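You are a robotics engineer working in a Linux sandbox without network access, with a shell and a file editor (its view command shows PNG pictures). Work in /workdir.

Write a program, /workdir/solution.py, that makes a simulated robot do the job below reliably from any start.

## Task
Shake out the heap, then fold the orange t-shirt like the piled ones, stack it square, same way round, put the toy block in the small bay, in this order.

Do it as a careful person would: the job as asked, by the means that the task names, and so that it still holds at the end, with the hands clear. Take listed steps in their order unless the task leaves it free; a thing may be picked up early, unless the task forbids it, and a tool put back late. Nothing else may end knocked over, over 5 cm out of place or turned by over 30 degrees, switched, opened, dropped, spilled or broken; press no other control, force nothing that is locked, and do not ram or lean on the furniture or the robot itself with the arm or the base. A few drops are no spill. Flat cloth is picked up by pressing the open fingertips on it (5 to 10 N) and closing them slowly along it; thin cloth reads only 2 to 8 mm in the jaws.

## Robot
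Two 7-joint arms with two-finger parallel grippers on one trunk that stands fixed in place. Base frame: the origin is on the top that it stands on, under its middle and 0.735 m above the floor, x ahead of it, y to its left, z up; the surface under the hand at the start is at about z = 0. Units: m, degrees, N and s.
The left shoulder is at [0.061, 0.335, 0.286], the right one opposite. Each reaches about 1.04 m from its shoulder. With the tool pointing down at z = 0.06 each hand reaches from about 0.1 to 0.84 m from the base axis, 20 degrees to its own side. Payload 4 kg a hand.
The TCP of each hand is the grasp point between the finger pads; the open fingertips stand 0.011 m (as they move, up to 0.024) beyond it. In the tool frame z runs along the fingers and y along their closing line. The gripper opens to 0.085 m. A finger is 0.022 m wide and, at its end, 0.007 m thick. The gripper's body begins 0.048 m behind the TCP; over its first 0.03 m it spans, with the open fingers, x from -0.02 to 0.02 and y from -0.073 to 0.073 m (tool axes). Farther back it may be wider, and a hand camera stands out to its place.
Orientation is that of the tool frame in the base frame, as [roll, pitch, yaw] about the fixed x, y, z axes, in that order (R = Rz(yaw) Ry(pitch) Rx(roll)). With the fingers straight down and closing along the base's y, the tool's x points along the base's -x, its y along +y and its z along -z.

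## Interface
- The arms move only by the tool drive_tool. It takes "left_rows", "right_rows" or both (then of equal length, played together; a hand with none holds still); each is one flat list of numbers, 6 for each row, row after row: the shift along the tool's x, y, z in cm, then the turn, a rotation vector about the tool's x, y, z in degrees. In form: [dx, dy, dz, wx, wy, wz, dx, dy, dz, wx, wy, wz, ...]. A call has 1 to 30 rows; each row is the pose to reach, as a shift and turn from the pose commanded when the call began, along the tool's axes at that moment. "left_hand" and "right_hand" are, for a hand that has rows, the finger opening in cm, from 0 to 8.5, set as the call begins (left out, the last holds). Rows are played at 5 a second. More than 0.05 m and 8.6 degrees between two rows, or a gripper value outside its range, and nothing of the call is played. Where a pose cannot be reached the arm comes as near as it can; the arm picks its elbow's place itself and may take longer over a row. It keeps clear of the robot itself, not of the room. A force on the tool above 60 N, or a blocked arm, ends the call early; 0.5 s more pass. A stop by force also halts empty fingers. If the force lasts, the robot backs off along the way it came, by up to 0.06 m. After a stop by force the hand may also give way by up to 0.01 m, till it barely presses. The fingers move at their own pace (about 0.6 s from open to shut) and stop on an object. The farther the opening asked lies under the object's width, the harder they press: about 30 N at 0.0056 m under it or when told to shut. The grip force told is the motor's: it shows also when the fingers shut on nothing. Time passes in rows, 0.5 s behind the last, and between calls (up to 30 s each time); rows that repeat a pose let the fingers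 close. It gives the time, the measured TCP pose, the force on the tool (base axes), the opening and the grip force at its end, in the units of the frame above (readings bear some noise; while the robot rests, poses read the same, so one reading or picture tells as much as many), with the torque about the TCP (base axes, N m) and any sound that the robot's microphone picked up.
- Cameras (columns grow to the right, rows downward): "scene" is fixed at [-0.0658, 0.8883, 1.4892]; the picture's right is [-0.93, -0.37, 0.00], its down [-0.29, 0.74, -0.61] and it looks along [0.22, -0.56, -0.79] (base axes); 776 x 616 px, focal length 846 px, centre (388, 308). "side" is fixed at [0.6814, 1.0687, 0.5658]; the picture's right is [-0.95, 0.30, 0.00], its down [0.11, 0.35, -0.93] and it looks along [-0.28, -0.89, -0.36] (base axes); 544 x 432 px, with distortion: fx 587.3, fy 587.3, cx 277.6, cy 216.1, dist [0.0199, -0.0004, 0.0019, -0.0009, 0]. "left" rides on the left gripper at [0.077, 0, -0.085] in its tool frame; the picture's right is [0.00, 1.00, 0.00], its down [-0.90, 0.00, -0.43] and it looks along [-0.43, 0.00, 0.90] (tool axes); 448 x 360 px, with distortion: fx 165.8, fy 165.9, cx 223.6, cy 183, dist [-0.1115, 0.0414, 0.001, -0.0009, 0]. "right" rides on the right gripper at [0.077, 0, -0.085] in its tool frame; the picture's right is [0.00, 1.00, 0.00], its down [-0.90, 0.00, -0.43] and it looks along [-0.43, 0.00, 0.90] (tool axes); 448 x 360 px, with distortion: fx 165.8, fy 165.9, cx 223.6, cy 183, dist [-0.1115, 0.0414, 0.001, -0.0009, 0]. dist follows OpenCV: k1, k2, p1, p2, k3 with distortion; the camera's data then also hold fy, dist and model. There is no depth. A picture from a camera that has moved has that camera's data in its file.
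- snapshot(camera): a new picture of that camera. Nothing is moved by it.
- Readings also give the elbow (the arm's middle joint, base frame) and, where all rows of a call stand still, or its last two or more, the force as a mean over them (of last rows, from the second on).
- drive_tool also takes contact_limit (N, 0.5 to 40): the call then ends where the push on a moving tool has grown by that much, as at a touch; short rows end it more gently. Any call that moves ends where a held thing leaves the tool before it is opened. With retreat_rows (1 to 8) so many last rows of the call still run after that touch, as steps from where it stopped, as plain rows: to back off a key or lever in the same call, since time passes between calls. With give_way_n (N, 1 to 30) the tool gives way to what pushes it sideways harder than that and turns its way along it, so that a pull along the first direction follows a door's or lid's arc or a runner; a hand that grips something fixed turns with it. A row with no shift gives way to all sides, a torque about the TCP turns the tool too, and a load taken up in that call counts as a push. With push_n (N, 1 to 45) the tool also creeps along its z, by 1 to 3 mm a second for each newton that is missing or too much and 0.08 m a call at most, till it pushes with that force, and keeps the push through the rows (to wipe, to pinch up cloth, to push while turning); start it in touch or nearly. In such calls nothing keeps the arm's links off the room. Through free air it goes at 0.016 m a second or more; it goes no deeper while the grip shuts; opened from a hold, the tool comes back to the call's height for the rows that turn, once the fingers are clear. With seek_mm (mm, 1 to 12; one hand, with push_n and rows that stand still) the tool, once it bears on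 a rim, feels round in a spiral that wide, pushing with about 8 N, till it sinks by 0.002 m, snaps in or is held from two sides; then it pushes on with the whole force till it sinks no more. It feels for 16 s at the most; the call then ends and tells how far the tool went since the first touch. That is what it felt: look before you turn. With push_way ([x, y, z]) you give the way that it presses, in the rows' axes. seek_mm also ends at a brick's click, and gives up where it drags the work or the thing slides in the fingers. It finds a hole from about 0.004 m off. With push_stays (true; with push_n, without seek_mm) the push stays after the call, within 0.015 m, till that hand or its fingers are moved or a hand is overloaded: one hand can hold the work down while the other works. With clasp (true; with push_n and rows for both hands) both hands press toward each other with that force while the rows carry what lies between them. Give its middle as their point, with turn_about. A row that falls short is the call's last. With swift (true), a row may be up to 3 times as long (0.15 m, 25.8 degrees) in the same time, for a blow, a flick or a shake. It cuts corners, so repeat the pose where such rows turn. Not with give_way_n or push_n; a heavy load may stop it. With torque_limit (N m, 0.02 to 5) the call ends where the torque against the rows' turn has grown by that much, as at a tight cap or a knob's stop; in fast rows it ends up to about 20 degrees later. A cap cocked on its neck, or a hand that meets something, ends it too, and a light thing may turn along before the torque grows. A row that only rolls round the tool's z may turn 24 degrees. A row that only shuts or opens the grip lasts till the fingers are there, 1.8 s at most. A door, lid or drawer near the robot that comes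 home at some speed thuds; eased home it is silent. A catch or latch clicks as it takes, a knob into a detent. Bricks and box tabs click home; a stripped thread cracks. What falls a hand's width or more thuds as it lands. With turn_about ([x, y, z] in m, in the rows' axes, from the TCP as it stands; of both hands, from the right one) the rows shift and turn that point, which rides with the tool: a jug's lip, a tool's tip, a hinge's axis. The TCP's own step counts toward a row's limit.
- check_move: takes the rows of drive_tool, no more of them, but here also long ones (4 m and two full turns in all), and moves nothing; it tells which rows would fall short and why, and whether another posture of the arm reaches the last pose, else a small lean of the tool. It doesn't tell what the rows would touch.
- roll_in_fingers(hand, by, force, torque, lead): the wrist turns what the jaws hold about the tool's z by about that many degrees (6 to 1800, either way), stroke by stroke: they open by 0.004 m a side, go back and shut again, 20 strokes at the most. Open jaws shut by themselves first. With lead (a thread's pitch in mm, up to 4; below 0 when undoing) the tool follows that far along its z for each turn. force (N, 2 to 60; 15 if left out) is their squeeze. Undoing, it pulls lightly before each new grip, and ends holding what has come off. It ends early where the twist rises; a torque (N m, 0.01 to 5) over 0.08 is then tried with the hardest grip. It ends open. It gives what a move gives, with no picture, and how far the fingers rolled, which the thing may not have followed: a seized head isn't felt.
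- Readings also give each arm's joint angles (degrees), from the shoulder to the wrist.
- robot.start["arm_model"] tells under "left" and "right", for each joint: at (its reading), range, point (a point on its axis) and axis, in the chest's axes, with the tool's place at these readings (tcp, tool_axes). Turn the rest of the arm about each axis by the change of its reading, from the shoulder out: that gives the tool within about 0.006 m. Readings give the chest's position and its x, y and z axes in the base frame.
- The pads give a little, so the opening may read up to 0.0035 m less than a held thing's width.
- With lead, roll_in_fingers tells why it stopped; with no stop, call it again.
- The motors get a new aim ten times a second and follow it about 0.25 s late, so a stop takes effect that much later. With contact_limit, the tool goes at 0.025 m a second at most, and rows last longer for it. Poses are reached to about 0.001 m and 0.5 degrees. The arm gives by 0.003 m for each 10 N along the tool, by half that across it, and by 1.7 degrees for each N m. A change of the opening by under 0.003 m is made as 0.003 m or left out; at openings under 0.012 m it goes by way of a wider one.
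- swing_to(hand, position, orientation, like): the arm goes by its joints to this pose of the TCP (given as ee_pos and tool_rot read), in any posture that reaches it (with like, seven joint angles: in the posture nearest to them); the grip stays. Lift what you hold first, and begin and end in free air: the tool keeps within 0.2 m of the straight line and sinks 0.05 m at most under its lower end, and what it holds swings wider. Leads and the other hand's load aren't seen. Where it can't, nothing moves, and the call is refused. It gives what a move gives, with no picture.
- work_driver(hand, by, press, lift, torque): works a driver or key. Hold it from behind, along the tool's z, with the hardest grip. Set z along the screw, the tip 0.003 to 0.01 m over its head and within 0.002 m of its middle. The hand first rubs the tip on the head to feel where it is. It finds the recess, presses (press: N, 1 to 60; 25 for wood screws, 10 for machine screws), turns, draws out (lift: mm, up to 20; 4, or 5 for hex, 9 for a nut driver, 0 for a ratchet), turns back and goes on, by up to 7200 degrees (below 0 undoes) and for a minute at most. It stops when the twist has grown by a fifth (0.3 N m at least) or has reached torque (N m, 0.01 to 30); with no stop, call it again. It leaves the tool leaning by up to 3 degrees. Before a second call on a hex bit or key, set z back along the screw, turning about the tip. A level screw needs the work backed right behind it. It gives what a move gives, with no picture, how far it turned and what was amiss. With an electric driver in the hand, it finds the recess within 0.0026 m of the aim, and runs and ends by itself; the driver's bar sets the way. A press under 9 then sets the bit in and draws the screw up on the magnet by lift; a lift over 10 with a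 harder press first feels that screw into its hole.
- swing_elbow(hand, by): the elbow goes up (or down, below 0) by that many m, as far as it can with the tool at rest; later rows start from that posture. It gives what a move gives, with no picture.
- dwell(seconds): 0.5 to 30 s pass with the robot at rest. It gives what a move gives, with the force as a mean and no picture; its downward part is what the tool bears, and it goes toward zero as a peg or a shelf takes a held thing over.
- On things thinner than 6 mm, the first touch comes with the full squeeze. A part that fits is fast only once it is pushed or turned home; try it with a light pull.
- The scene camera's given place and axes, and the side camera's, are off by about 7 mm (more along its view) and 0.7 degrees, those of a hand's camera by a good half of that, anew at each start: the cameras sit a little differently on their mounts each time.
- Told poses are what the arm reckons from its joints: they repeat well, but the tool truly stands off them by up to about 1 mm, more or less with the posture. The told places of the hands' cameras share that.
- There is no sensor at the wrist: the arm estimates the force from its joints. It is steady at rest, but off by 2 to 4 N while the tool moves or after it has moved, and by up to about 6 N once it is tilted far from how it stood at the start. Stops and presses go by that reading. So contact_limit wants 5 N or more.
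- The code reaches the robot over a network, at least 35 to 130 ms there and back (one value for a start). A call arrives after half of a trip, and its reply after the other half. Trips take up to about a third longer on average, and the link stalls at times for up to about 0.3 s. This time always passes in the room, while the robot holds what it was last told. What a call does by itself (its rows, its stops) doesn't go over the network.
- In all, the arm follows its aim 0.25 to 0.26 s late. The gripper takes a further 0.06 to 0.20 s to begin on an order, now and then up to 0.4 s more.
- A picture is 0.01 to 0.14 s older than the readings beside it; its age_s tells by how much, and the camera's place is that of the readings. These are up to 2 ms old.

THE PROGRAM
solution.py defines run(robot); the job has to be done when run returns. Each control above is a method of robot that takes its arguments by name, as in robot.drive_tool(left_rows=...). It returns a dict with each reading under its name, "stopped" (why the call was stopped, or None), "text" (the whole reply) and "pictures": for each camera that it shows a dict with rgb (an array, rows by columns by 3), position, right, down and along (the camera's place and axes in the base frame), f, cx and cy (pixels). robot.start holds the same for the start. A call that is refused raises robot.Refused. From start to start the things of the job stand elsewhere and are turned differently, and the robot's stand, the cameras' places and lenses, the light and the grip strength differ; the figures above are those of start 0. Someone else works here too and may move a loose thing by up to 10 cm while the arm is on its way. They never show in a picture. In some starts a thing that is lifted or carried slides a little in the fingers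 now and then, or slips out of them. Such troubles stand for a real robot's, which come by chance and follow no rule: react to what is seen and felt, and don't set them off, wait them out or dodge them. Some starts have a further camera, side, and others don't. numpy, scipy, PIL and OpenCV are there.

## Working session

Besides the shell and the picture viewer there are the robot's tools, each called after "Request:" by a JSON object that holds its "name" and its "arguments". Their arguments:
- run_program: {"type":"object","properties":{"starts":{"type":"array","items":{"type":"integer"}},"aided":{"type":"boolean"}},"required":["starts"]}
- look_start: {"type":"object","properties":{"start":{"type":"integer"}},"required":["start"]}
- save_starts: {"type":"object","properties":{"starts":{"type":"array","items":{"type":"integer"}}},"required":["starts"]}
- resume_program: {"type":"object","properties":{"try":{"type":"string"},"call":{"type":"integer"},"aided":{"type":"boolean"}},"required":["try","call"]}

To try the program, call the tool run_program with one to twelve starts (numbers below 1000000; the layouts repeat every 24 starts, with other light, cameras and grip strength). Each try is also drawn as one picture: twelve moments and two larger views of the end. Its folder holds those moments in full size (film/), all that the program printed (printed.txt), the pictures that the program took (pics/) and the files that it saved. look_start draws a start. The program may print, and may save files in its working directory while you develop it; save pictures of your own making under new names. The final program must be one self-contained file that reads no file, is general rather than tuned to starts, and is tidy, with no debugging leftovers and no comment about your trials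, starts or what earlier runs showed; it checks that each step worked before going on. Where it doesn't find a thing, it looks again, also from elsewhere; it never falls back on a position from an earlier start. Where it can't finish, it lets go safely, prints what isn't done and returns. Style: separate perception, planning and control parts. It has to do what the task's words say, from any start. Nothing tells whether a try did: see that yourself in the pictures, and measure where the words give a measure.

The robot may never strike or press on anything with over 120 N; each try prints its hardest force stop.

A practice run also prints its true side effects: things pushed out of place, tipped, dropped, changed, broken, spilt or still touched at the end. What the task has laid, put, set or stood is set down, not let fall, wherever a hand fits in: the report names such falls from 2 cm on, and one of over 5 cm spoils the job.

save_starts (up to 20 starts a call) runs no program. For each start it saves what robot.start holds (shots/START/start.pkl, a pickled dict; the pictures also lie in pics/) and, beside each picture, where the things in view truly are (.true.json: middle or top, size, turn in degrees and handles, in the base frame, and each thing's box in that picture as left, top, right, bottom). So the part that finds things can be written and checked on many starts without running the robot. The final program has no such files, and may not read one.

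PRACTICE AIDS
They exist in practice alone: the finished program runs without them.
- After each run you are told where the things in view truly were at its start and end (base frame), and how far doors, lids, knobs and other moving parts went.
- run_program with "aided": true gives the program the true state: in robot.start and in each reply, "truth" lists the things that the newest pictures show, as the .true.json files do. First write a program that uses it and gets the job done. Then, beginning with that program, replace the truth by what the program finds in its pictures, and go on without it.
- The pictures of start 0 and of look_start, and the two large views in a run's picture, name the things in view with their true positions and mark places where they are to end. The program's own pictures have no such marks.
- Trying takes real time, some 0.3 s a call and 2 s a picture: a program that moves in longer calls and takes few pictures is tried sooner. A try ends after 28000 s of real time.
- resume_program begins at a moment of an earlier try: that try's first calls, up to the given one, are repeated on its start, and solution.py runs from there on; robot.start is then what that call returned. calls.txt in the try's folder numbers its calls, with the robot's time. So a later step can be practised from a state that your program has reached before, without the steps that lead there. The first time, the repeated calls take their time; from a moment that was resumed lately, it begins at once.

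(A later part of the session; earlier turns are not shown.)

```bash
cd /workdir && cat src/b_see.py
```

```text
# -------------------------------------------------------------- perception

# Colours as ranges of log(red/green) and log(green/blue), with the table top as white.
ORANGE = ((0.36, 1.4), (0.36, 1.4))
TEAL = ((-0.9, -0.36), (-0.06, 0.14))
TRAY_WOOD = ((0.04, 0.24), (0.13, 0.45))
BLOCK_WOOD = ((0.12, 1.5), (0.14, 0.6))
TABLE_GREY = ((-0.07, 0.07), (-0.08, 0.09))
PACKETS = (((0.6, 1.4), (-0.1, 0.25)), ((0.03, 0.27), (0.58, 1.3)),
           ((-0.8, -0.35), (0.2, 0.45)), ((-0.6, -0.25), (-0.5, -0.25)))
LETTER_RED = 0.29

PILE_TOP, TRAY_RIM, BLOCK_SIZE, PACKET_MIDDLE = 0.047, 0.018, 0.04, 0.03
BODY_WIDTH, SHOULDER_GRIP = 0.315, 0.11


class View:
    """One picture, balanced to the table's white, to be read at points of the base frame."""

    def __init__(self, picture, opening=None, offset=(0, 0, 0)):
        self.camera, self.on_hand = picture, opening is not None
        self.axes = np.array([picture[name] for name in ("right", "down", "along")], float)
        self.position = picture["position"] + offset @ self.axes
        image = cv2.GaussianBlur(picture["rgb"].astype(np.float32), (0, 0), 0.7) + 4
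        self.clear = np.ones(image.shape[:2], np.float32)
        if opening is not None:
            row, column = np.indices(self.clear.shape)
            below = row - picture["cy"] - 5
            self.clear[(below > 0) & (abs(column - picture["cx"]) < 22 + 700 * opening + 1.25 * below)] = 0
        pixels = image[self.clear > 0][::7]
        light = pixels.mean(1)
        pale = (np.ptp(pixels, axis=1) < 0.3 * pixels.max(1)) & (light > np.percentile(light, 45))
        self.image = image / np.median(pixels[pale] if pale.any() else pixels, axis=0)

    def project(self, points):
        camera, rays = self.camera, (points - self.position) @ self.axes.T
        depth = np.maximum(rays[..., 2], 1e-3)
        x, y = rays[..., 0] / depth, rays[..., 1] / depth
        k1, k2, p1, p2, k3 = camera.get("dist", np.zeros(5))
        r2 = np.minimum(x * x + y * y, 25)
        gain = 1 + r2 * (k1 + r2 * (k2 + r2 * k3))
        x, y = (x * gain + 2 * p1 * x * y + p2 * (r2 + 2 * x * x),
                y * gain + 2 * p2 * x * y + p1 * (r2 + 2 * y * y))
        return (np.clip(camera["cx"] + camera["f"] * x, -9, 9999).astype(np.float32),
                np.clip(camera["cy"] + camera.get("fy", camera["f"]) * y, -9, 9999).astype(np.float32))


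def mount_offset(view, tcp, tool):
    """How far a hand's camera sits off its told place, in its own axes, judged by the wide open fingers."""
    face, inside, end = 0.0128, 0.0425, -0.0277
    along, across = end + np.linspace(0.0012, 0.028, 9), inside + np.array([0.001, 0.003, 0.005])
    light = list(itertools.product([face], across, along))
    dark = [*itertools.product(face - np.array([0.0015, 0.005]), [inside], along),
            *itertools.product([face], across, (end - 0.001, end - 0.003))]
    marks = np.vstack([np.multiply(light + dark, (1, sign, 1)) for sign in (1, -1)])
    pattern = np.tile([1] * len(light) + [-1] * len(dark), 2)
    pattern = (pattern - pattern.mean()) / pattern.std()
    grey, offset = np.log(view.image.mean(2)), np.zeros(3)
    for step, count in ((0.0015, 10), (0.0003, 6)):
        offsets = offset + step * np.array(list(itertools.product(range(-count, count + 1), repeat=3)))
        seen = cv2.remap(grey, *view.project(tcp + (marks - offsets[:, None]) @ tool.T), cv2.INTER_LINEAR)
        match = (seen * pattern).mean(1) / (seen.std(1) + 0.02)
        offset = offsets[match.argmax()]
    return view.axes @ tool @ offset * (match.max() > 0.7)


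class Grid:
    """Square cells over a box on the table; rows run ahead and columns to the left."""

    def __init__(self, box, cell):
        self.box, self.cell = box, cell
        ahead, left = np.meshgrid(np.arange(-box.length / 2, box.length / 2, cell),
                                  np.arange(-box.width / 2, box.width / 2, cell), indexing="ij")
        self.points = box.origin + np.dstack([ahead, left]) @ box.axes

    def index(self, points):
        cells = (self.box.local(points) + (self.box.length / 2, self.box.width / 2)) / self.cell
        cells = np.clip(np.rint(cells).astype(int), 0, np.array(self.points.shape[:2]) - 1)
        return cells[..., 0], cells[..., 1]

    def disc(self, radius):
        size = 2 * round(radius / self.cell) + 1
        return cv2.getStructuringElement(cv2.MORPH_ELLIPSE, (size, size))

    def morph(self, mask, operation, radius):
        return cv2.morphologyEx(mask.astype(np.uint8), operation, self.disc(radius)) > 0

    def around(self, mask, width):
        return self.morph(mask, cv2.MORPH_DILATE, width) & ~self.morph(mask, cv2.MORPH_DILATE, 0.012)

    def blobs(self, mask, smallest, largest=10.0):
        """The connected parts of a mask with an area in this range, the largest first."""
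        count, labels, stats, _ = cv2.connectedComponentsWithStats(mask.astype(np.uint8))
        areas = stats[:, cv2.CC_STAT_AREA] * self.cell ** 2
        return [labels == k for k in sorted(range(1, count), key=lambda k: -areas[k])
                if smallest <= areas[k] <= largest]

    def outline(self, mask):
        contours, _ = cv2.findContours(mask.astype(np.uint8), cv2.RETR_EXTERNAL, cv2.CHAIN_APPROX_NONE)
        cells = max(contours, key=len)[:, 0]
        return self.points[cells[:, 1], cells[:, 0]]


class Plan:
    """What a view shows of a level plane, seen from straight above."""

    def __init__(self, view, grid, height):
        u, v = view.project(np.dstack([grid.points, np.full(grid.points.shape[:2], height)]))
        self.seen = cv2.remap(view.clear, u, v, cv2.INTER_LINEAR) > 0.99
        colour = np.log(cv2.remap(view.image, u, v, cv2.INTER_LINEAR, borderValue=(1, 1, 1)))
        self.red, self.yellow = colour[..., 0] - colour[..., 1], colour[..., 1] - colour[..., 2]
        self.light = np.exp(colour.max(2))

    def coloured(self, colour):
        (red_low, red_high), (yellow_low, yellow_high) = colour
        return ((self.red > red_low) & (self.red < red_high)
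                & (self.yellow > yellow_low) & (self.yellow < yellow_high) & (self.light > 0.1))

    def bare(self):
        return self.coloured(TABLE_GREY) & (self.light > 0.42)


TABLE_GRID = Grid(Box((0.45, 0), 0, 1.2, 1.9), 0.004)


def agreed(plans, masks):
    """The cells that are set in every plan that sees them: tall things lose their smear."""
    seen = np.any([plan.seen for plan in plans], axis=0)
    return seen & np.all([mask | ~plan.seen for plan, mask in zip(plans, masks)], axis=0)


def bounding_box(points):
    middle, size, angle = cv2.minAreaRect(points.astype(np.float32))
    return Box(middle, angle, *size)


def edge(points, frame, start, end):
    """The line (offset, slope) that bounds the points ahead of the frame, over a stretch across it."""
    ahead, left = frame.local(points).T
    stations = np.linspace(start, end, 13)
    near = [ahead[abs(left - station) < 0.004] for station in stations]
    if sum(len(part) > 0 for part in near) < 7:
        raise Setback("an edge is not in sight")
    across, reach = np.array([(station, part.max()) for station, part in zip(stations, near) if len(part)]).T
    first, second = np.triu_indices(len(across), 3)
    slope = np.median((reach[second] - reach[first]) / (across[second] - across[first]))
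    return np.median(reach - slope * across), slope


def fitted_box(points, heading):
    """The rectangle through the middle stretches of an outline's four sides."""
    box = bounding_box(points).facing(heading)
    for _ in range(2):
        spans = (0.36 * box.width, 0.36 * box.length) * 2
        sides = [edge(points, Frame(box.origin, box.heading + 90 * k), -span, span) for k, span in enumerate(spans)]
        (front, left, back, right), slopes = np.array(sides).T
        turn = math.degrees(math.atan(np.average(slopes, weights=np.square(spans))))
        box = Box(box.at((front - back) / 2, (left - right) / 2), box.heading - turn, front + back, left + right)
    return box


def find_back_wall(views):
    """The row of packets along the back wall, as a frame that faces the wall."""
    spots = []
    for view in views:
        plan = Plan(view, TABLE_GRID, PACKET_MIDDLE)
        for colour in PACKETS:
            mask = TABLE_GRID.morph(plan.coloured(colour) & (plan.light > 0.3), cv2.MORPH_OPEN, 0.008)
            spots += [TABLE_GRID.points[blob].mean(0) for blob in TABLE_GRID.blobs(mask, 0.0009, 0.009)]
    spots = np.array([spot for spot in spots if spot[0] > 0.25])
    best = spots[:0]
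    for one, other in itertools.combinations(spots, 2):
        if np.linalg.norm(one - other) > 0.15:
            row = spots[abs(Frame(one, heading_of(other - one)).local(spots)[:, 1]) < 0.02]
            best = max(best, row, key=len)
    if len(best) < 3:
        return None
    normal = np.linalg.svd(best - best.mean(0))[2][1]
    return Frame(best.mean(0), heading_of(normal * np.sign(normal @ best.mean(0))))


def spot(views, colour, ground):
    """Roughly where cloth of this colour lies on that ground, even if it is partly hidden."""
    spots = []
    for view in views:
        plan = Plan(view, TABLE_GRID, 0.04)
        for blob in TABLE_GRID.blobs(TABLE_GRID.morph(plan.coloured(colour) & plan.seen, cv2.MORPH_OPEN, 0.008), 0.004):
            share = plan.coloured(ground)[TABLE_GRID.around(blob, 0.06) & plan.seen].mean()
            if share > 0.2:
                spots.append((share * blob.sum(), TABLE_GRID.points[blob].mean(0)))
    return max(spots, key=lambda item: item[0])[1] if spots else None


def find_cloth(views, grid, height):
    """The cells that the orange shirt covers."""
    plans = [Plan(view, grid, height) for view in views]
    mask = grid.morph(agreed(plans, [plan.coloured(ORANGE) for plan in plans]), cv2.MORPH_CLOSE, 0.004)
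    blobs = grid.blobs(mask, 0.012)
    return blobs[0] if blobs else None


def collar_strength(view, box, height):
    """How much seam shows in the middle of the box's front end."""
    grid = Grid(Box(box.at(box.length / 2 - 0.045), box.heading, 0.05, 0.09), 0.002)
    light = np.log(Plan(view, grid, height).light)
    return np.abs(cv2.GaussianBlur(light, (0, 0), 1) - cv2.GaussianBlur(light, (0, 0), 4)).mean()


def find_pile(view):
    """The top shirt of the pile, heading for its collar, if the view shows all of it."""
    plan = Plan(view, TABLE_GRID, PILE_TOP)
    for blob in TABLE_GRID.blobs(plan.coloured(TEAL) & plan.seen, 0.02, 0.07):
        rim = TABLE_GRID.morph(blob, cv2.MORPH_DILATE, 0.036) & ~blob
        if plan.seen[rim].all() and plan.coloured(TRAY_WOOD)[rim].mean() > 0.2:
            grid = Grid(Box(TABLE_GRID.points[blob].mean(0), 0, 0.4, 0.4), 0.002)
            points = grid.outline(grid.blobs(Plan(view, grid, PILE_TOP - 0.008).coloured(TEAL), 0)[0])
            rough = bounding_box(points)
            pile = fitted_box(points, rough.heading + (0 if rough.length > rough.width else 90))
            return max(pile, pile.facing(pile.heading + 180), key=lambda box: collar_strength(view, box, PILE_TOP))
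    return None


def find_tray(view, pile):
    """The tray that the pile lies in, heading for its small bay."""
    grid = Grid(Box(pile.origin, pile.heading, 0.56, 0.4), 0.002)
    plan = Plan(view, grid, TRAY_RIM)
    mask = grid.morph(plan.coloured(TRAY_WOOD) | plan.coloured(TEAL) | plan.coloured(ORANGE), cv2.MORPH_CLOSE, 0.012)
    blobs = grid.blobs(grid.morph(mask, cv2.MORPH_OPEN, 0.01), 0.05)
    if not blobs:
        raise Setback("the tray is not in sight")
    tray = fitted_box(grid.outline(blobs[0]), pile.heading)
    return tray.facing(heading_of(tray.origin - pile.origin))


def block_colour(view, grid, height, tray):
    """The cells that show the block's wood, leaving out those in line with the tray."""
    plan = Plan(view, grid, height)
    mask = plan.coloured(BLOCK_WOOD) & plan.seen
    if tray:
        eye, above = view.position[:2], view.position[2]
        mask &= ~tray.contains(eye + (grid.points - eye) * (above - TRAY_RIM) / (above - height), 0.005)
    return plan, mask


def find_block(views, wall, tray):
    """The toy block on the bare table, from the view that looks down on it most steeply."""
    found = []
    for view in views:
        plan, mask = block_colour(view, TABLE_GRID, BLOCK_SIZE, tray)
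        for blob in TABLE_GRID.blobs(TABLE_GRID.morph(mask, cv2.MORPH_OPEN, 0.008), 0.0009, 0.005):
            middle = TABLE_GRID.points[blob].mean(0)
            lettered = np.percentile(plan.red[blob], 90) > LETTER_RED
            alone = plan.bare()[TABLE_GRID.around(blob, 0.03)].mean() > (0.4 if tray else 0.55)
            if lettered and alone and wall.local(middle)[0] < -0.08:
                offset = view.position[:2] - middle
                found.append((np.linalg.norm(offset) / view.position[2], view, middle))
    if not found:
        return None
    _, view, middle = min(found, key=lambda item: item[0])
    grid = Grid(Box(middle, 0, 0.14, 0.14), 0.001)
    (_, top), (low, foot) = (block_colour(view, grid, height, tray) for height in (BLOCK_SIZE, 0.004))
    mask = grid.morph(top & (foot | ~low.seen), cv2.MORPH_CLOSE, 0.003)
    blobs = grid.blobs(grid.morph(mask, cv2.MORPH_OPEN, 0.003), 0.0005)
    return bounding_box(grid.outline(blobs[0])) if blobs else None


def block_is_in(view, bay):
    grid = Grid(Box(bay.origin, bay.heading, 0.044, 0.21), 0.002)
    plan = Plan(view, grid, BLOCK_SIZE)
    return ((plan.red > LETTER_RED) & plan.seen).sum() * grid.cell ** 2 > 0.00025


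def free_room(views, cloth, solids):
    """For each cell of the table, how far it is to the nearest thing that is not the shirt."""
    plans = [Plan(view, TABLE_GRID, 0.0) for view in views]
    taken = agreed(plans, [~plan.bare() & ~plan.coloured(ORANGE) for plan in plans])
    taken &= ~TABLE_GRID.morph(cloth, cv2.MORPH_DILATE, 0.03)
    taken = TABLE_GRID.morph(taken, cv2.MORPH_OPEN, 0.008)
    for box in solids:
        taken |= box.contains(TABLE_GRID.points)
    return cv2.distanceTransform((~taken).astype(np.uint8), cv2.DIST_L2, 5) * TABLE_GRID.cell


def cloth_outline(views, near, height):
    grid = Grid(Box(near, 0, 0.84, 0.84), 0.002)
    mask = find_cloth(views, grid, height)
    if mask is None:
        raise Setback("the shirt is not in sight")
    return grid.outline(mask)


def tip_of(outline, heading, near=None):
    """The point of an outline, or of its part near a place, that sticks out farthest along a heading."""
    points = outline if near is None else outline[np.linalg.norm(outline - near, axis=1) < 0.03]
    if not len(points):
        raise Setback("a sleeve is not where it was")
    reach = points @ unit(heading)
    return points[reach > reach.max() - 0.003].mean(0)


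def find_sleeves(views, near, heading):
    """The two corners that stick out of the heap farthest from each other, each seen from its own side."""
    hull = cv2.convexHull(cloth_outline(views.values(), near, 0.005).astype(np.float32))[:, 0]
    spans = np.linalg.norm(hull[:, None] - hull, axis=2)
    left = max(np.unravel_index(spans.argmax(), spans.shape), key=lambda k: hull[k] @ unit(heading + 90))
    far = hull[spans[left] > spans.max() - 0.015]
    across = heading_of(hull[left] - far.mean(0))
    corners = {"left": (across, hull[left]), "right": (across + 153, far[(far @ unit(across + 90)).argmax()])}
    return {hand: tip_of(cloth_outline([views[hand]], near, 0.003), *corners[hand]) for hand in HANDS}


def flap_edge(view, crease, left):
    """Where the shoulder seam of a flap that lies folded over a crease shows as a dark line, if it does."""
    grid = Grid(Box(crease.at(0.09, left), crease.heading, 0.2, 0.07), 0.001)
    light = np.log(Plan(view, grid, 0.005).light)
    dark = np.clip(cv2.GaussianBlur(light, (0, 0), 6) - cv2.GaussianBlur(light, (0, 0), 1.2), -0.06, 0.06)
    depth, slope, across = np.meshgrid(np.arange(0.055, 0.13, 0.001), np.arange(0.15, 0.75, 0.05),
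                                       np.linspace(-0.03, 0.03, 31), indexing="ij")
    lines = crease.origin + np.stack([depth - slope * across * np.sign(left), left + across], -1) @ crease.axes
    darkness = dark[grid.index(lines)].mean(2).max(1)
    return crease.at(depth[darkness.argmax(), 0, 0], left) if darkness.max() > 0.03 else None


def find_seams(views, crease):
    """Both shoulder seams of a shirt whose top lies folded over a crease, if both show."""
    seams = {hand: flap_edge(views[hand], crease, 0.01 + SHOULDER_GRIP * SIDE[hand]) for hand in HANDS}
    return None if any(seam is None for seam in seams.values()) else seams


class Shape:
    """An outline, measured in a frame."""

    def __init__(self, outline, frame):
        self.frame, self.local = frame, frame.local(outline)

    def reach(self, axis, sign, station):
        near = self.local[abs(self.local[:, 1 - axis] - station) < 0.006, axis] * sign
        if not len(near):
            raise Setback("the shirt is out of shape")
        return sign * near.max()

    def back(self, left):
        """Where the outline's back end is, at a place across it."""
        return self.reach(0, -1, left)

    def side(self, sign, ahead):
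        """Where the outline's left (+1) or right (-1) side is, at a place along it."""
        return self.reach(1, sign, ahead)

    def cuff(self, sign):
        """The outer end of a sleeve."""
        upper = self.local[self.local[:, 0] < self.local[:, 0].min() + 0.2]
        reach = upper[:, 1] * sign
        return np.array([upper[reach > reach.max() - 0.015, 0].mean(), sign * reach.max()])

    def neck(self):
        """How far to the left the notch of the collar lies."""
        body = self.local[abs(self.local[:, 1]) < 0.12]
        hull = cv2.convexHull(body.astype(np.float32))
        top = body[(body[:, 0] < body[:, 0].min() + 0.05) & (abs(body[:, 1]) < 0.075)]
        depth = np.array([cv2.pointPolygonTest(hull, point.tolist(), True) for point in top])
        if not len(top) or depth.max() < 0.006:
            return 0.0
        return np.average(top[:, 1], weights=np.maximum(depth - 0.4 * depth.max(), 0))


class Sleeves(Shape):
    """A shirt that has been laid down, however well. Its frame stands between the cuffs and heads for the hem."""

    def __init__(self, outline, heading):
        self.tips = {hand: tip_of(outline, heading + 110 * SIDE[hand]) for hand in HANDS}
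        across = self.tips["left"] - self.tips["right"]
        super().__init__(outline, Frame(self.tips["right"] + across / 2, heading_of(across) - 90))
        self.apart = np.linalg.norm(across) > 0.33 and abs(wrap(self.frame.heading - heading)) < 35
        self.shoulders_out = self.local[abs(self.local[:, 1]) < 0.12, 0].min() < -0.05


class Spread(Shape):
    """A shirt that lies spread out. Its frame stands mid-hem and heads from the collar to the hem."""

    def __init__(self, outline, heading):
        reach = Frame((0, 0), heading).local(outline)
        lower = reach[reach[:, 0] > reach[:, 0].max() - 0.15, 1]
        frame = Frame(Frame((0, 0), heading).at(reach[:, 0].max(), (lower.min() + lower.max()) / 2), heading)
        for _ in range(3):
            hem, hem_slope = edge(outline, frame, -0.11, 0.11)
            left, left_slope = edge(outline, Frame(frame.origin, frame.heading + 90), 0.04, 0.16)
            right, right_slope = edge(outline, Frame(frame.origin, frame.heading - 90), -0.16, -0.04)
            left, right = left + 0.1 * left_slope, right - 0.1 * right_slope
            turn = math.degrees(math.atan((2 * hem_slope + left_slope + right_slope) / 4))
            frame = Frame(frame.at(hem, (left - right) / 2), frame.heading - turn)
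        super().__init__(outline, frame)
        self.width = left + right
        self.length, slope = edge(outline, Frame(frame.origin, frame.heading + 180), -0.11, 0.11)
        self.top = Frame(frame.at(-self.length), frame.heading - math.degrees(math.atan(slope)))

    def is_even(self, sleeves, length):
        """Whether the body has its full width and at least this length, and lies square to the sleeves."""
        return (abs(self.width - BODY_WIDTH) < 0.03 and self.length > length
                and abs(wrap(self.frame.heading - sleeves.frame.heading)) < 12)
```

```bash
cd /workdir && cat src/c_plan.py
```

```text
# ---------------------------------------------------------------- planning

# A pose is (x, y, z, heading, lean x, lean y): the lowest point of the shut fingertips, the side
# that the hand's camera is on, and how far the fingers point off the vertical in x and y.
SHOULDER = {"left": np.array([0.061, 0.335, 0.286]), "right": np.array([0.061, -0.335, 0.286])}
UPPER_ARM, FOREARM, WRIST_TO_TIP, TCP_TO_TIP = 0.4208, 0.3143, 0.3335, 0.024
HAND_BALLS = np.array([(0, 0, -0.01, 0.022), (0, 0, -0.048, 0.028), (0, 0.043, -0.085, 0.022), (0, -0.043, -0.085, 0.022),
                       (0, 0, -0.105, 0.05), (0, 0, -0.165, 0.045), (0, 0, -0.225, 0.045), (0, 0, -0.28, 0.047),
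                       (0.085, 0, -0.122, 0.028), (0.06, 0, -0.185, 0.04), (0, 0, -WRIST_TO_TIP, 0.058)])
RADII = np.r_[HAND_BALLS[:, 3], 0.045, 0.045, 0.045, 0.06, 0.047, 0.047, 0.047, 0.047]
SWAY = 0.035 * np.r_[np.zeros(len(HAND_BALLS)), 0.25, 0.5, 0.75, 1, 0.8, 0.6, 0.4, 0.2]
STAND_BALLS = np.array([(0, 0, 0.03, 0.06), (0, 0.04, 0.08, 0.05), (0, -0.04, 0.08, 0.05)]
                       + [(0, 0, z, 0.035) for z in np.arange(0.15, 0.8, 0.07)]
                       + [(0.061, y, z, 0.065) for y in (0.335, -0.335) for z in (0.03, 0.11, 0.2, 0.29)])
SHELF_DEPTH, SHELF_UNDERSIDE, POLE_RADIUS = 0.185, 0.42, 0.06
BLOCK_GRIP, BLOCK_HOVER, BAY_FLOOR, BAY_INSET = 0.016, 0.13, 0.005, 0.041
LOOKOUTS = ((0.4, 0.05), (0.33, 0.3), (0.36, -0.18), (0.25, 0.12))
LEANS = np.array(list(itertools.product(range(-60, 61, 10), repeat=2)), float)
LEANS = LEANS[np.linalg.norm(LEANS, axis=1) <= 66]

Way = namedtuple("Way", "place z heading lean firm", defaults=((0, 0), (0, 0)))
Way.__doc__ = "A pose to pass, the lean it would like, and how firm that wish is across and along the closing line."
Beat = namedtuple("Beat", "ways grip pace", defaults=(None, 0.045))
Beat.__doc__ = "A way for each hand, the finger opening set as it begins, and the length of a row."
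SWIFT, FEEL, PRESS = 0.14, 0.008, -0.002
LEVEL, RIGID, MOST_STRAIN = (0, 40), (200, 200), 80
HANGING, HANG_WIDTH = {"left": 70, "right": -90}, 0.45


def tool_axes(poses):
    flat = poses.reshape(-1, 6)
    yaw = np.radians(flat[:, 3])
    upright = np.zeros((len(flat), 3, 3))
    upright[:, 0, 0], upright[:, 1, 0] = np.cos(yaw), np.sin(yaw)
    upright[:, 0, 1], upright[:, 1, 1], upright[:, 2, 2] = np.sin(yaw), -np.cos(yaw), -1
    lean = Rotation.from_rotvec(np.c_[flat[:, 5], -flat[:, 4], np.zeros(len(flat))], degrees=True)
    return (lean.as_matrix() @ upright).reshape(poses.shape[:-1] + (3, 3))


def fingertip(poses, axes):
    lift = 0.011 * abs(axes[..., 2, 0]) + 0.004 * abs(axes[..., 2, 1])
    return poses[..., :3] + lift[..., None] * (0, 0, 1)


def normalised(vectors):
    return vectors / np.maximum(np.linalg.norm(vectors, axis=-1, keepdims=True), 1e-9)


def elbow_up_joints(hand, tcp, axes):
    """The arm's seven joint angles for a pose of its tool, with the elbow as high as it goes."""
    reach = tcp - (WRIST_TO_TIP - TCP_TO_TIP) * axes[:, 2] - SHOULDER[hand]
    span = min(np.linalg.norm(reach), UPPER_ARM + FOREARM - 1e-3)
    slope, inner, elbow = np.degrees(np.arccos([
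        normalised(reach)[2], (UPPER_ARM ** 2 + span ** 2 - FOREARM ** 2) / (2 * UPPER_ARM * span),
        (span ** 2 - UPPER_ARM ** 2 - FOREARM ** 2) / (2 * UPPER_ARM * FOREARM)]))
    forearm = Rotation.from_euler("ZY", [heading_of(reach), slope - inner + elbow], degrees=True)
    roll, pitch, spin = (forearm.inv() * Rotation.from_matrix(axes)).as_euler("ZYZ", degrees=True)
    if abs(roll) > 90:
        roll, pitch, spin = wrap(roll + 180), -pitch, spin + 180
    side = SIDE[hand]
    return np.array([-side * heading_of(reach), slope - inner, 0, elbow, side * roll, pitch, wrap(side * spin + 180)])


def gaps(balls, radii, others, other_radii):
    """The least distance between two sets of balls."""
    squares = ((balls ** 2).sum(-1)[..., :, None] + (others ** 2).sum(-1)[..., None, :]
               - 2 * balls @ np.swapaxes(others, -1, -2))
    return (np.sqrt(np.maximum(squares, 0)) - (radii[:, None] + other_radii)).min((-1, -2))


def penalty(shortfall):
    return (np.maximum(shortfall, 0) / 0.005) ** 2


class Room:
    """What the arms keep clear of: the back wall with its shelf, the side wall, the stand and loose things."""

    def __init__(self, wall, reached):
        self.wall, self.things = wall, {}
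        self.side_wall = wall.local(SHOULDER["right"])[1] - 0.09
        self.widen(reached, 0.1)

    def widen(self, points, spare):
        """The side wall is at least this far beyond things that stand in the room."""
        self.side_wall = min(self.side_wall, self.wall.local(points)[..., 1].min() - spare)

    def note(self, name, box, height):
        """Fill a thing of this height with balls."""
        counts = [max(1, round(size / 0.06)) for size in (box.length, box.width)]
        self.things[name] = [(*box.at((i + 0.5) / counts[0] * box.length - box.length / 2,
                                      (k + 0.5) / counts[1] * box.width - box.width / 2), height - 0.028, 0.035)
                             for i in range(counts[0]) for k in range(counts[1])]

    def forget(self, *names):
        self.things = {name: balls for name, balls in self.things.items() if name not in names}

    def posture(self, hand, poses):
        """The balls that fill the arm in these poses, elbow up, and how hard each pose is to take."""
        axes = tool_axes(poses)
        grip = fingertip(poses, axes)[..., None, :] + HAND_BALLS[:, :3] @ np.swapaxes(axes, -1, -2)
        shoulder, wrist = SHOULDER[hand], grip[..., -1, :]
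        span = np.linalg.norm(wrist - shoulder, axis=-1)
        toward = normalised(wrist - shoulder)
        held = np.clip(span, 0.243, UPPER_ARM + FOREARM - 1e-3)[..., None]
        along = (UPPER_ARM ** 2 - FOREARM ** 2 + held ** 2) / (2 * held)
        across = normalised(np.cross((0, 0, 1), toward))
        elbow = shoulder + along * toward + np.sqrt(UPPER_ARM ** 2 - along ** 2) * np.cross(toward, across)
        links = [wrist + (elbow - wrist) * t for t in (0.25, 0.5, 0.75, 1)]
        links += [elbow + (shoulder - elbow) * t for t in (0.2, 0.4, 0.6, 0.8)]
        balls = np.concatenate([grip, np.stack(links, -2)], -2).astype(np.float32)

        forearm = normalised(wrist - elbow)
        bend = np.degrees(np.arccos(np.clip((forearm * axes[..., 2]).sum(-1), -1, 1)))
        hinge = np.cross(forearm, axes[..., 2])
        forward = (hinge * across).sum(-1)
        hinge = hinge * np.sign(forward)[..., None] + 0.1 * across
        roll = np.degrees(np.arctan2(abs((hinge * axes[..., 0]).sum(-1)), -(hinge * axes[..., 1]).sum(-1)))
        bearing = np.degrees(np.arctan2(toward[..., 1], toward[..., 0]))
        overhead = ((elbow - shoulder) * np.cross(across, (0, 0, 1))).sum(-1)
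        strain = (penalty(span - 0.712) + penalty(0.275 - span) + penalty((bend - 108) / 500)
                  + penalty((roll - 160) / 2000) + penalty((abs(poses[..., 3] - bearing) - 170) / 2000)
                  + penalty((0.05 - overhead) / 15) + penalty((15 - bend) / 1000) + penalty(-forward / 17))

        ahead, left = np.moveaxis(self.wall.local(balls), -1, 0)
        ahead, height = ahead + abs(across[..., :2] @ self.wall.axes[0])[..., None] * SWAY, balls[..., 2]
        shelf = np.hypot(np.maximum(-SHELF_DEPTH - ahead, 0), np.maximum(SHELF_UNDERSIDE - height, 0))
        strain += 2 * penalty((0.015 + RADII - shelf).max(-1)) + penalty((ahead + RADII + 0.035).max(-1))
        strain += 2 * penalty((self.side_wall + RADII - left).max(-1))
        strain += penalty((0.015 + RADII - height)[..., 2:].max(-1))
        strain += penalty((POLE_RADIUS + RADII - np.linalg.norm(balls[..., :2], axis=-1))[..., len(HAND_BALLS):].max(-1))
        fixed = np.vstack([STAND_BALLS, *self.things.values()]).astype(np.float32)
        count = len(HAND_BALLS)
        return balls, strain + penalty(0.012 - gaps(balls[..., :count, :], RADII[:count], fixed[:, :3], fixed[:, 3]))


def cheapest_chain(costs, leans):
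    """One lean for each way, so that their costs and the changes between them add up to the least."""
    total, back = costs[0], []
    for before, after, cost in zip(leans, leans[1:], costs[1:]):
        change = (before ** 2).sum(1)[:, None] + (after ** 2).sum(1) - 2 * before @ after.T
        steps = total[:, None] + change / 22 ** 2
        back.append(steps.argmin(0))
        total = steps.min(0) + cost
    chain = [total.argmin()]
    for choice in reversed(back):
        chain.append(choice[chain[-1]])
    return np.array(chain[::-1]), total.min()


def choose_leans(room, ways, start=None):
    """Poses for both hands' lists of ways, with their cost and the worst strain on the way."""
    poses, balls, strain, wish = {}, {}, {}, {}
    for hand in HANDS:
        wanted = np.array([(*way.place, way.z, way.heading, *way.lean) for way in ways[hand]])
        poses[hand] = np.repeat(wanted[:, None], len(LEANS), 1)
        poses[hand][..., 4:] += LEANS @ np.array([Frame((0, 0), way.heading).axes for way in ways[hand]])
        balls[hand], strain[hand] = room.posture(hand, poses[hand])
        wish[hand] = (LEANS ** 2).sum(1) / 35 ** 2 + np.array([way.firm for way in ways[hand]]) @ (LEANS.T / 10) ** 2
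        if start:
            wish[hand][0] += ((poses[hand][0, :, 4:] - start[hand][4:]) ** 2).sum(1) / 22 ** 2
    every, radii, results = np.arange(len(ways["left"])), RADII.astype(np.float32), []
    for first, second in (HANDS, HANDS[::-1]):
        chain = {first: cheapest_chain(strain[first] + wish[first], poses[first][..., 4:])[0]}
        own = {}
        for hand, other in ((second, first), (first, second), (second, first)):
            near = penalty(0.02 - gaps(balls[hand], radii, balls[other][every, chain[other]][:, None], radii))
            chain[hand], total = cheapest_chain(strain[hand] + wish[hand] + near, poses[hand][..., 4:])
            meeting = near[every, chain[hand]]
            own[hand] = total - meeting.sum()
        worst = (meeting + sum(strain[hand][every, chain[hand]] for hand in HANDS)).max()
        results.append((sum(own.values()) + meeting.sum(), worst,
                        {hand: poses[hand][every, chain[hand]] for hand in HANDS}))
        if meeting.sum() == 0:
            break
    return min(results, key=lambda result: result[0])


def subdivided(beats, start):
    """The beats, cut so short that the arms are clear between them if they are clear at each."""
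    last = {hand: Way(pose[:2], pose[2], pose[3], pose[4:]) for hand, pose in start.items()}
    for beat in beats:
        ways = {**last, **beat.ways}
        ends = {hand: [np.r_[way.place, way.z, way.heading, way.lean] for way in (last[hand], ways[hand])]
                for hand in HANDS}
        length = max(max(np.linalg.norm((b - a)[:3]) / 0.09, abs(b - a)[3] / 40) for a, b in ends.values())
        count = 1 if beat.pace == SWIFT else max(1, math.ceil(length))
        for k in range(1, count):
            between = {hand: a + (b - a) * k / count for hand, (a, b) in ends.items()}
            yield Beat({hand: Way(p[:2], p[2], p[3], p[4:], min(last[hand].firm, ways[hand].firm))
                        for hand, p in between.items()}, beat.grip if k == 1 else None, beat.pace)
        yield Beat(ways, beat.grip if count == 1 else None, beat.pace)
        last = ways


def plan_motions(room, choices, start):
    """Of several lists of beats, those that are clear, the easiest first, with a pose in the place of each way."""
    results = []
    for rank, beats in enumerate(choices):
        beats = list(subdivided(beats, start))
        cost, worst, poses = choose_leans(room, {hand: [beat.ways[hand] for beat in beats] for hand in HANDS}, start)
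        motion = [beat._replace(ways={hand: poses[hand][k] for hand in HANDS}) for k, beat in enumerate(beats)]
        results.append((cost + 2 * rank, worst, motion))
    results.sort(key=lambda result: result[0])
    return [motion for _, worst, motion in results if worst < min(results[0][1] + 15, MOST_STRAIN)]


def both(make, grip=None, pace=0.045):
    """A beat whose ways differ only by the side, +1 for the left hand and -1 for the right."""
    return Beat({hand: make(SIDE[hand]) for hand in HANDS}, grip, pace)


def pinch(ways, opening, hover=0.07):
    """Come down on the cloth with open fingers and shut them."""
    def above(rise):
        return {hand: way._replace(z=way.z + rise, firm=LEVEL if rise < 0.02 else (0, 0)) for hand, way in ways.items()}
    return [Beat(above(hover), opening), Beat(above(0.025)), Beat(above(0.007)), Beat(above(0)), Beat(above(0), 0)]


def overview(middle, heading):
    """Both cameras over a place, each on its own side."""
    return [[both(lambda s: Way(frame.at(0, s * 0.115), height, frame.heading + 90 * s, -8 * s * frame.axes[1]), 0.02)]
            for height in (0.33, 0.28) for frame in (Frame(middle, heading), Frame(middle, 0.4 * heading))]


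def camera_over(hand, place, heading, height):
    """One camera straight above a place, with its hand to one side or the other."""
    return [[Beat({hand: Way(place - 0.077 * unit(turn), height, turn, firm=(3, 0))}, 0.02)]
            for turn in (heading + 90 * SIDE[hand], heading - 90 * SIDE[hand])]


def shake_out(corners, laid):
    """Take the heap by its sleeves, stretch and shake it, and draw it out on the table, chest down."""
    across = heading_of(corners["left"] - corners["right"]) + 2
    outward = unit(across - 47)
    ways = {"left": Way(Frame(corners["left"], across).at(-0.008, -0.015), PRESS, across - 41, -15 * outward),
            "right": Way(Frame(corners["right"], across).at(0.007, -0.022), PRESS, across - 114, 20 * unit(across - 114))}
    beside = {hand: way._replace(place=way.place + 0.03 * SIDE[hand] * outward) for hand, way in ways.items()}
    beats = [Beat({hand: way._replace(z=0.14) for hand, way in beside.items()}),
             Beat({hand: way._replace(z=0.065) for hand, way in beside.items()})]
    beats += pinch(ways, 0.038, hover=0.045)
    beats.append(Beat({hand: way._replace(z=0.05) for hand, way in ways.items()}))
    return beats + hang_and_lay(laid)


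def shake_again(sleeves, laid, tray):
    """Take a shirt that lies badly by its cuffs, or farther in where the tray is near, and shake and lay it anew."""
    ways, half = {}, HANG_WIDTH / 2
    for hand in HANDS:
        cuff = Frame(sleeves.tips[hand], sleeves.frame.heading)
        inset = min((0, 0.015, 0.03, 0.045), key=lambda inset: tray.contains(cuff.at(0.008, -SIDE[hand] * inset), 0.025))
        ways[hand] = Way(cuff.at(0.008, -SIDE[hand] * (0.014 + inset)), PRESS, cuff.heading + HANGING[hand])
        half -= inset / 2
    return pinch(ways, 0.05) + [Beat({hand: way._replace(z=0.05) for hand, way in ways.items()})] + hang_and_lay(laid, half)


def hang_and_lay(laid, taut=HANG_WIDTH / 2):
    frame = Frame(laid.at(-0.125, 0.03), laid.heading + 4)

    def held(ahead, z, lean, half=taut, grip=None, pace=0.045):
        return Beat({hand: Way(frame.at(ahead, SIDE[hand] * half), z, frame.heading + HANGING[hand], lean * frame.axes[0])
                     for hand in HANDS}, grip, pace)
    shake = [(-0.03, 0.43), (-0.1, 0.35), (-0.03, 0.43), (-0.08, 0.36), (0.0, 0.35),
             (0.06, 0.335), (0.11, 0.32), (0.14, 0.305), (0.14, 0.305)]
    return ([held(0.0, 0.18, 15, half=0.17), held(-0.07, 0.38, 15)]
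            + [held(ahead, z, 20, pace=SWIFT) for ahead, z in shake]
            + [held(-0.12, 0.036, 5), held(-0.16, 0.011, 0), held(-0.16, 0.012, 0, grip=0.04), held(-0.16, 0.013, 0),
               held(-0.16, 0.010, 0, half=taut + 0.04), held(-0.16, 0.07, 0, half=taut + 0.04)])


def arc(start, end, z_start, z_end, rise, count=6):
    """Places and heights on a half ellipse."""
    turns = np.linspace(0, math.pi, count + 1)[1:]
    return [(start + (end - start) * (1 - math.cos(turn)) / 2,
             z_start + (z_end - z_start) * turn / math.pi + rise * math.sin(turn)) for turn in turns]


def turn_over(grips, ends, headings, press, land, rise, stroke, tilt=0, end_lean=15, opening=0.035):
    """Pinch an edge with both hands, swing it over to the ends, and stroke it flat while letting go."""
    onward = normalised(sum(ends[hand] - grips[hand] for hand in HANDS))
    beats = pinch({hand: Way(grips[hand], press, headings[hand], tilt * onward) for hand in HANDS}, opening)
    paths = {hand: arc(grips[hand], ends[hand], press + 0.006, land, rise[hand]) for hand in HANDS}
    for k, lean in enumerate(np.linspace(tilt + 5, -end_lean, 6)):
        beats.append(Beat({hand: Way(*paths[hand][k], headings[hand], lean * onward) for hand in HANDS}))
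    for k, (length, lift) in enumerate(stroke):
        beats.append(Beat({hand: Way(ends[hand] + length * onward, land + lift, headings[hand], -end_lean * onward,
                                     (0, 0.5 if lift < 0.02 else 0)) for hand in HANDS}, 0.02 if k == 0 else None, 0.03))
    return beats


FOLD_WIDTH, DRAWN, SHOULDER_LINE = 0.165, 0.045, 0.384
STROKE = ((0, 0), (0.002, 0), (0.026, 0.004), (0.036, 0.05))
TUNE = dict(flap=(0.006, 0, 0.016, 0.028), drawn=0.045, wipe=None, creases={1: (0.085, 0.087), -1: (0.082, 0.068)}, side_slack=0.016,
            cuff_down=0.0, half_over=0.006,
            carry_land=0.010, carry_lean=15, carry_stroke=((0, 0), (0.002, 0), (0.02, 0.012), (0.03, 0.05)))


def crosswise(heading):
    """The hands' headings with which their fingers close along a heading, or nearly so, the best first."""
    eased = "left" if heading > 0 else "right"
    return [{hand: heading + SIDE[hand] * (90 - ease * (hand == eased)) for hand in HANDS} for ease in (0, 20, 40)]


def open_collar(shirt, seams):
    """Turn back the shoulders, which lie folded over onto the shirt's back, and draw the shirt smooth."""
    press, tilt, inset, opening = TUNE["flap"]
    grips = {hand: seams[hand] - inset * shirt.axes[0] for hand in HANDS}
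    ends = {hand: shirt.at(inset - SHOULDER_LINE - TUNE["drawn"], SHOULDER_GRIP * SIDE[hand]) for hand in HANDS}
    rise = {hand: 0.3 * np.linalg.norm(ends[hand] - grips[hand]) for hand in HANDS}
    return [turn_over(grips, ends, headings, press, 0.005, rise, STROKE, tilt, 10, opening) for headings in crosswise(shirt.heading)]


def close_collar(sleeves):
    """Fold the shoulders over onto the back, so that they hang on that side when the cuffs are lifted."""
    places = {hand: (sleeves.back(SHOULDER_GRIP * SIDE[hand]), SHOULDER_GRIP * SIDE[hand]) for hand in HANDS}
    grips = {hand: sleeves.frame.at(ahead + 0.009, left) for hand, (ahead, left) in places.items()}
    ends = {hand: sleeves.frame.at(0.08, left) for hand, (_, left) in places.items()}
    return [turn_over(grips, ends, headings, PRESS, 0.01, dict.fromkeys(HANDS, 0.06), STROKE)
            for headings in crosswise(sleeves.frame.heading)]


def fold_side(shirt, sign, hem, waist, cuff, neck):
    """Fold one side with its sleeve over the back; either hand may take the hem."""
    at_hem, at_neck = TUNE["creases"][sign]
    start, end = shirt.at(0, waist + sign * (at_hem - BODY_WIDTH / 2)), shirt.at(-0.33, neck + sign * at_neck)
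    crease = Frame(start, heading_of(start - end))
    corners = crease.local([shirt.at(-0.022, hem), shirt.at(*cuff)])
    grips = [crease.at(ahead, left - sign * 0.004) for ahead, left in corners]
    ends = [crease.at(ahead + down, sign * min(TUNE["side_slack"] + down / 2 - sign * left, sign * left))
            for (ahead, left), down in zip(corners, (0, TUNE["cuff_down"]))]
    stroke = ((0, 0), (0.002, 0), (0.03, 0.012), (0.04, 0.05))
    return [turn_over(dict(zip(order, grips)), dict(zip(order, ends)), dict(zip(order, shirt.heading + np.array([0, turn]))),
                      PRESS, 0.007, dict(zip(order, 0.62 * abs(corners[:, 1]))), stroke, end_lean=20)
            for order in (HANDS, HANDS[::-1]) for turn in (0, -25, 25)]


def fold_in_half(strip, shoulders):
    """Bring the shoulders of the strip over onto its hem."""
    grips = {hand: strip.at(ahead + 0.009, left) for hand, (ahead, left) in shoulders.items()}
    farthest = min(ahead for ahead, _ in shoulders.values())
    ends = {hand: strip.at(strip.length / 2 + TUNE["half_over"] - 0.012 + farthest - ahead, left)
            for hand, (ahead, left) in shoulders.items()}
    return [turn_over(grips, ends, headings, PRESS + 0.001, 0.014, dict.fromkeys(HANDS, 0.14), STROKE, tilt=7)
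            for headings in crosswise(strip.heading)]


def stack(packet, corners, pile, base):
    """Take the folded shirt by its fold, carry it hanging and draw it out on the pile."""
    hang, land = packet.length - 0.005, PILE_TOP + TUNE["carry_land"]
    goal = Frame(pile.at(0.002, 0.004), pile.heading)

    def beats(headings):
        def held(frame, ahead, z, lean, grip=None, pace=0.04, firm=(0, 0)):
            return Beat({hand: Way(frame.at(corners[hand][0] + 0.008 + ahead, corners[hand][1]), z,
                                   headings[hand] + wrap(frame.heading - packet.heading), lean * frame.axes[0], firm)
                         for hand in HANDS}, grip, pace)
        plan = pinch(held(packet, 0, base + 0.003, 12).ways, 0.04)
        plan += [held(packet, 0.01, base + 0.04, 8), held(packet, 0.3 * hang, base + 0.55 * hang, 5),
                 held(packet, 0.7 * hang, base + hang, 0), held(packet, 0.7 * hang, PILE_TOP + hang + 0.04, 0),
                 held(goal, hang + 0.02, PILE_TOP + hang + 0.04, -10), held(goal, hang + 0.03, PILE_TOP + hang - 0.01, -10)]
        plan += [held(goal, ahead * hang, land + up * hang, TUNE["carry_lean"] * (1 - up), pace=0.03, firm=(0, 0.5 * (up < 0.2)))
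                 for ahead, up in ((0.9, 0.8), (0.6, 0.62), (0.35, 0.38), (0.14, 0.16), (0.04, 0.04))]
        return plan + [held(goal, 0.012 - length, land + lift, TUNE["carry_lean"], 0.025 if k == 0 else None, 0.03,
                            (0, 1 if lift < 0.02 else 0)) for k, (length, lift) in enumerate(TUNE["carry_stroke"])]
    return [beats(headings) for headings in crosswise(packet.heading)]


def bearing(hand, place):
    return heading_of(place - SHOULDER[hand][:2])


def short_of(place, heading, lean, distance):
    """The place and height that lie this far back along a leaning hand."""
    return place - distance * math.sin(math.radians(lean)) * unit(heading), distance * math.cos(math.radians(lean))


def block_hold(room, hand, places):
    """The cost, lean and headings of the easiest hold on the block that suits its start and its goal."""
    holds = []
    for lean in (0, -12, 12, -24, 24, -36, 36):
        cost, headings = (lean / 20) ** 2, []
        for place, approach in zip(places, (BLOCK_HOVER, 0)):
            turns = wrap(place.heading - bearing(hand, place.origin) + np.arange(0, 360, 90))
            poses = np.array([[(*point, BLOCK_GRIP + z, heading, *lean * unit(heading)) for point, z in (
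                (place.origin, 0), (place.origin, 0.06), short_of(place.origin, heading, lean, approach))]
                for heading in turns + bearing(hand, place.origin)])
            costs = room.posture(hand, poses)[1].sum(1) + (turns / 120) ** 2
            cost += costs.min()
            headings.append(poses[costs.argmin(), 0, 3])
        holds.append((cost, lean, headings))
    return min(holds)


def move_block(hand, block, route, floor, lean, headings):
    """Stand over the block, pick it up, carry it low along a route and set it down on a floor at its end."""
    def held(place, z, heading, grip=None, pace=0.04, firm=RIGID):
        return Beat({hand: Way(place, BLOCK_GRIP + z, heading, lean * unit(heading), firm)}, grip, pace)
    first, last = headings
    return ([held(*short_of(block.origin, first, lean, BLOCK_HOVER), first, 0.075),
             held(*short_of(block.origin, first, lean, 0.05), first),
             held(block.origin, 0, first, pace=FEEL), held(block.origin, 0, first, 0), held(block.origin, 0.025, first),
             held(block.origin, 0.04, first, firm=(0, 0))]
            + [held(place, 0.04, last, firm=(0, 0)) for place in route]
            + [held(route[-1], 0.035, last), held(route[-1], floor - 0.002, last, pace=FEEL),
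               held(route[-1], floor, last, 0.054), held(route[-1], floor + 0.001, last), held(route[-1], 0.07, last)])


def with_other_aside(room, hand, choices):
    """The same motions of one hand, after the other has gone to one of the places where it can wait."""
    other = HANDS[hand == "left"]
    across = max(room.wall.local(SHOULDER[other])[1] + 0.2 * SIDE[other], room.side_wall + 0.08)
    return [[Beat({other: Way(room.wall.at(ahead, across), 0.26, room.wall.heading)})] + beats
            for ahead in (-0.42, -0.3) for beats in choices]


def key_cost(room, choices):
    """The cost of the easiest of these motions, judged by a few of its beats."""
    costs = []
    for beats in choices:
        keys = [beat for k, beat in enumerate(beats[:0:-1]) if beat.grip is not None or k % 2 == 0][::-1]
        costs.append(choose_leans(room, {hand: [beat.ways[hand] for beat in keys] for hand in HANDS})[0])
    return min(costs)


def choose_work_place(room, clearance):
    """Where to lay the shirt: on bare table, and where the two arms get through every fold with ease."""
    rim = np.array([(ahead, s * left) for s in (1, -1) for ahead, left in (
        (0.02, 0), (0.02, 0.08), (0.02, 0.16), (-0.07, 0.18), (-0.14, 0.16), (-0.21, 0.2), (-0.3, 0.25),
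        (-0.355, 0.255), (-0.42, 0.16), (-0.465, 0.115), (-0.475, 0.06), (-0.46, 0))] + [(-0.22, 0.27), (-0.26, 0.28), (-0.3, 0.3), (-0.265, -0.26)])
    tracks = np.array([(ahead, left) for ahead in np.arange(-0.4, 0, 0.04) for left in (-0.12, -0.04, 0.04, 0.12)])

    def crowding(laid):
        spare = clearance[TABLE_GRID.index(laid.origin + np.vstack([rim, tracks]) @ laid.axes)]
        return (np.maximum(0.04 - spare, 0) ** 2).sum() / 0.006 ** 2 + 100 * (spare == 0).sum()

    def effort(laid):
        shirt = Frame(laid.at(-DRAWN), laid.heading)
        strip, packet = (Box(shirt.at(middle), shirt.heading, length, FOLD_WIDTH) for middle, length in ((-0.2, 0.4), (-0.09, 0.2)))
        seams = {hand: laid.at(-0.195, 0.02 + SHOULDER_GRIP * SIDE[hand]) for hand in HANDS}
        steps = [[hang_and_lay(laid)], open_collar(laid, seams),
                 fold_in_half(strip, {hand: (-0.2, 0.06 * SIDE[hand]) for hand in HANDS}),
                 [beats[:8] for beats in stack(packet, {hand: (-0.1, 0.064 * SIDE[hand]) for hand in HANDS}, packet, 0)]]
        steps += [fold_side(shirt, sign, sign * BODY_WIDTH / 2, sign * BODY_WIDTH / 2, (-0.31, sign * 0.235), 0)[::3] for sign in (1, -1)]
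        return crowding(laid) + sum(key_cost(room, choices) for choices in steps)

    def shirt_at(place):
        return Frame(Frame(place[:2], place[2]).at(0.21), place[2])
    places = np.array(list(itertools.product(np.arange(0.28, 0.57, 0.02), np.arange(-0.2, 0.45, 0.02), range(-30, 61, 6))))
    crowded = np.array([crowding(shirt_at(place)) for place in places])
    tried = []
    for k in np.argsort(crowded + np.abs(places - (0.44, 0, 20)) @ (10, 3, 0.02)):
        if len(tried) == 30:
            break
        if all(np.linalg.norm((places[k] - place) / (0.05, 0.06, 14)) > 1 for _, place in tried):
            tried.append((effort(shirt_at(places[k])), places[k]))
    cost, place = min(tried, key=lambda item: item[0])
    for step in np.vstack([np.diag((0.02, 0.025, 6)), -np.diag((0.02, 0.025, 6))] * 2):
        cost, place = min((cost, place), (effort(shirt_at(place + step)), place + step), key=lambda item: item[0])
    return shirt_at(place)
```

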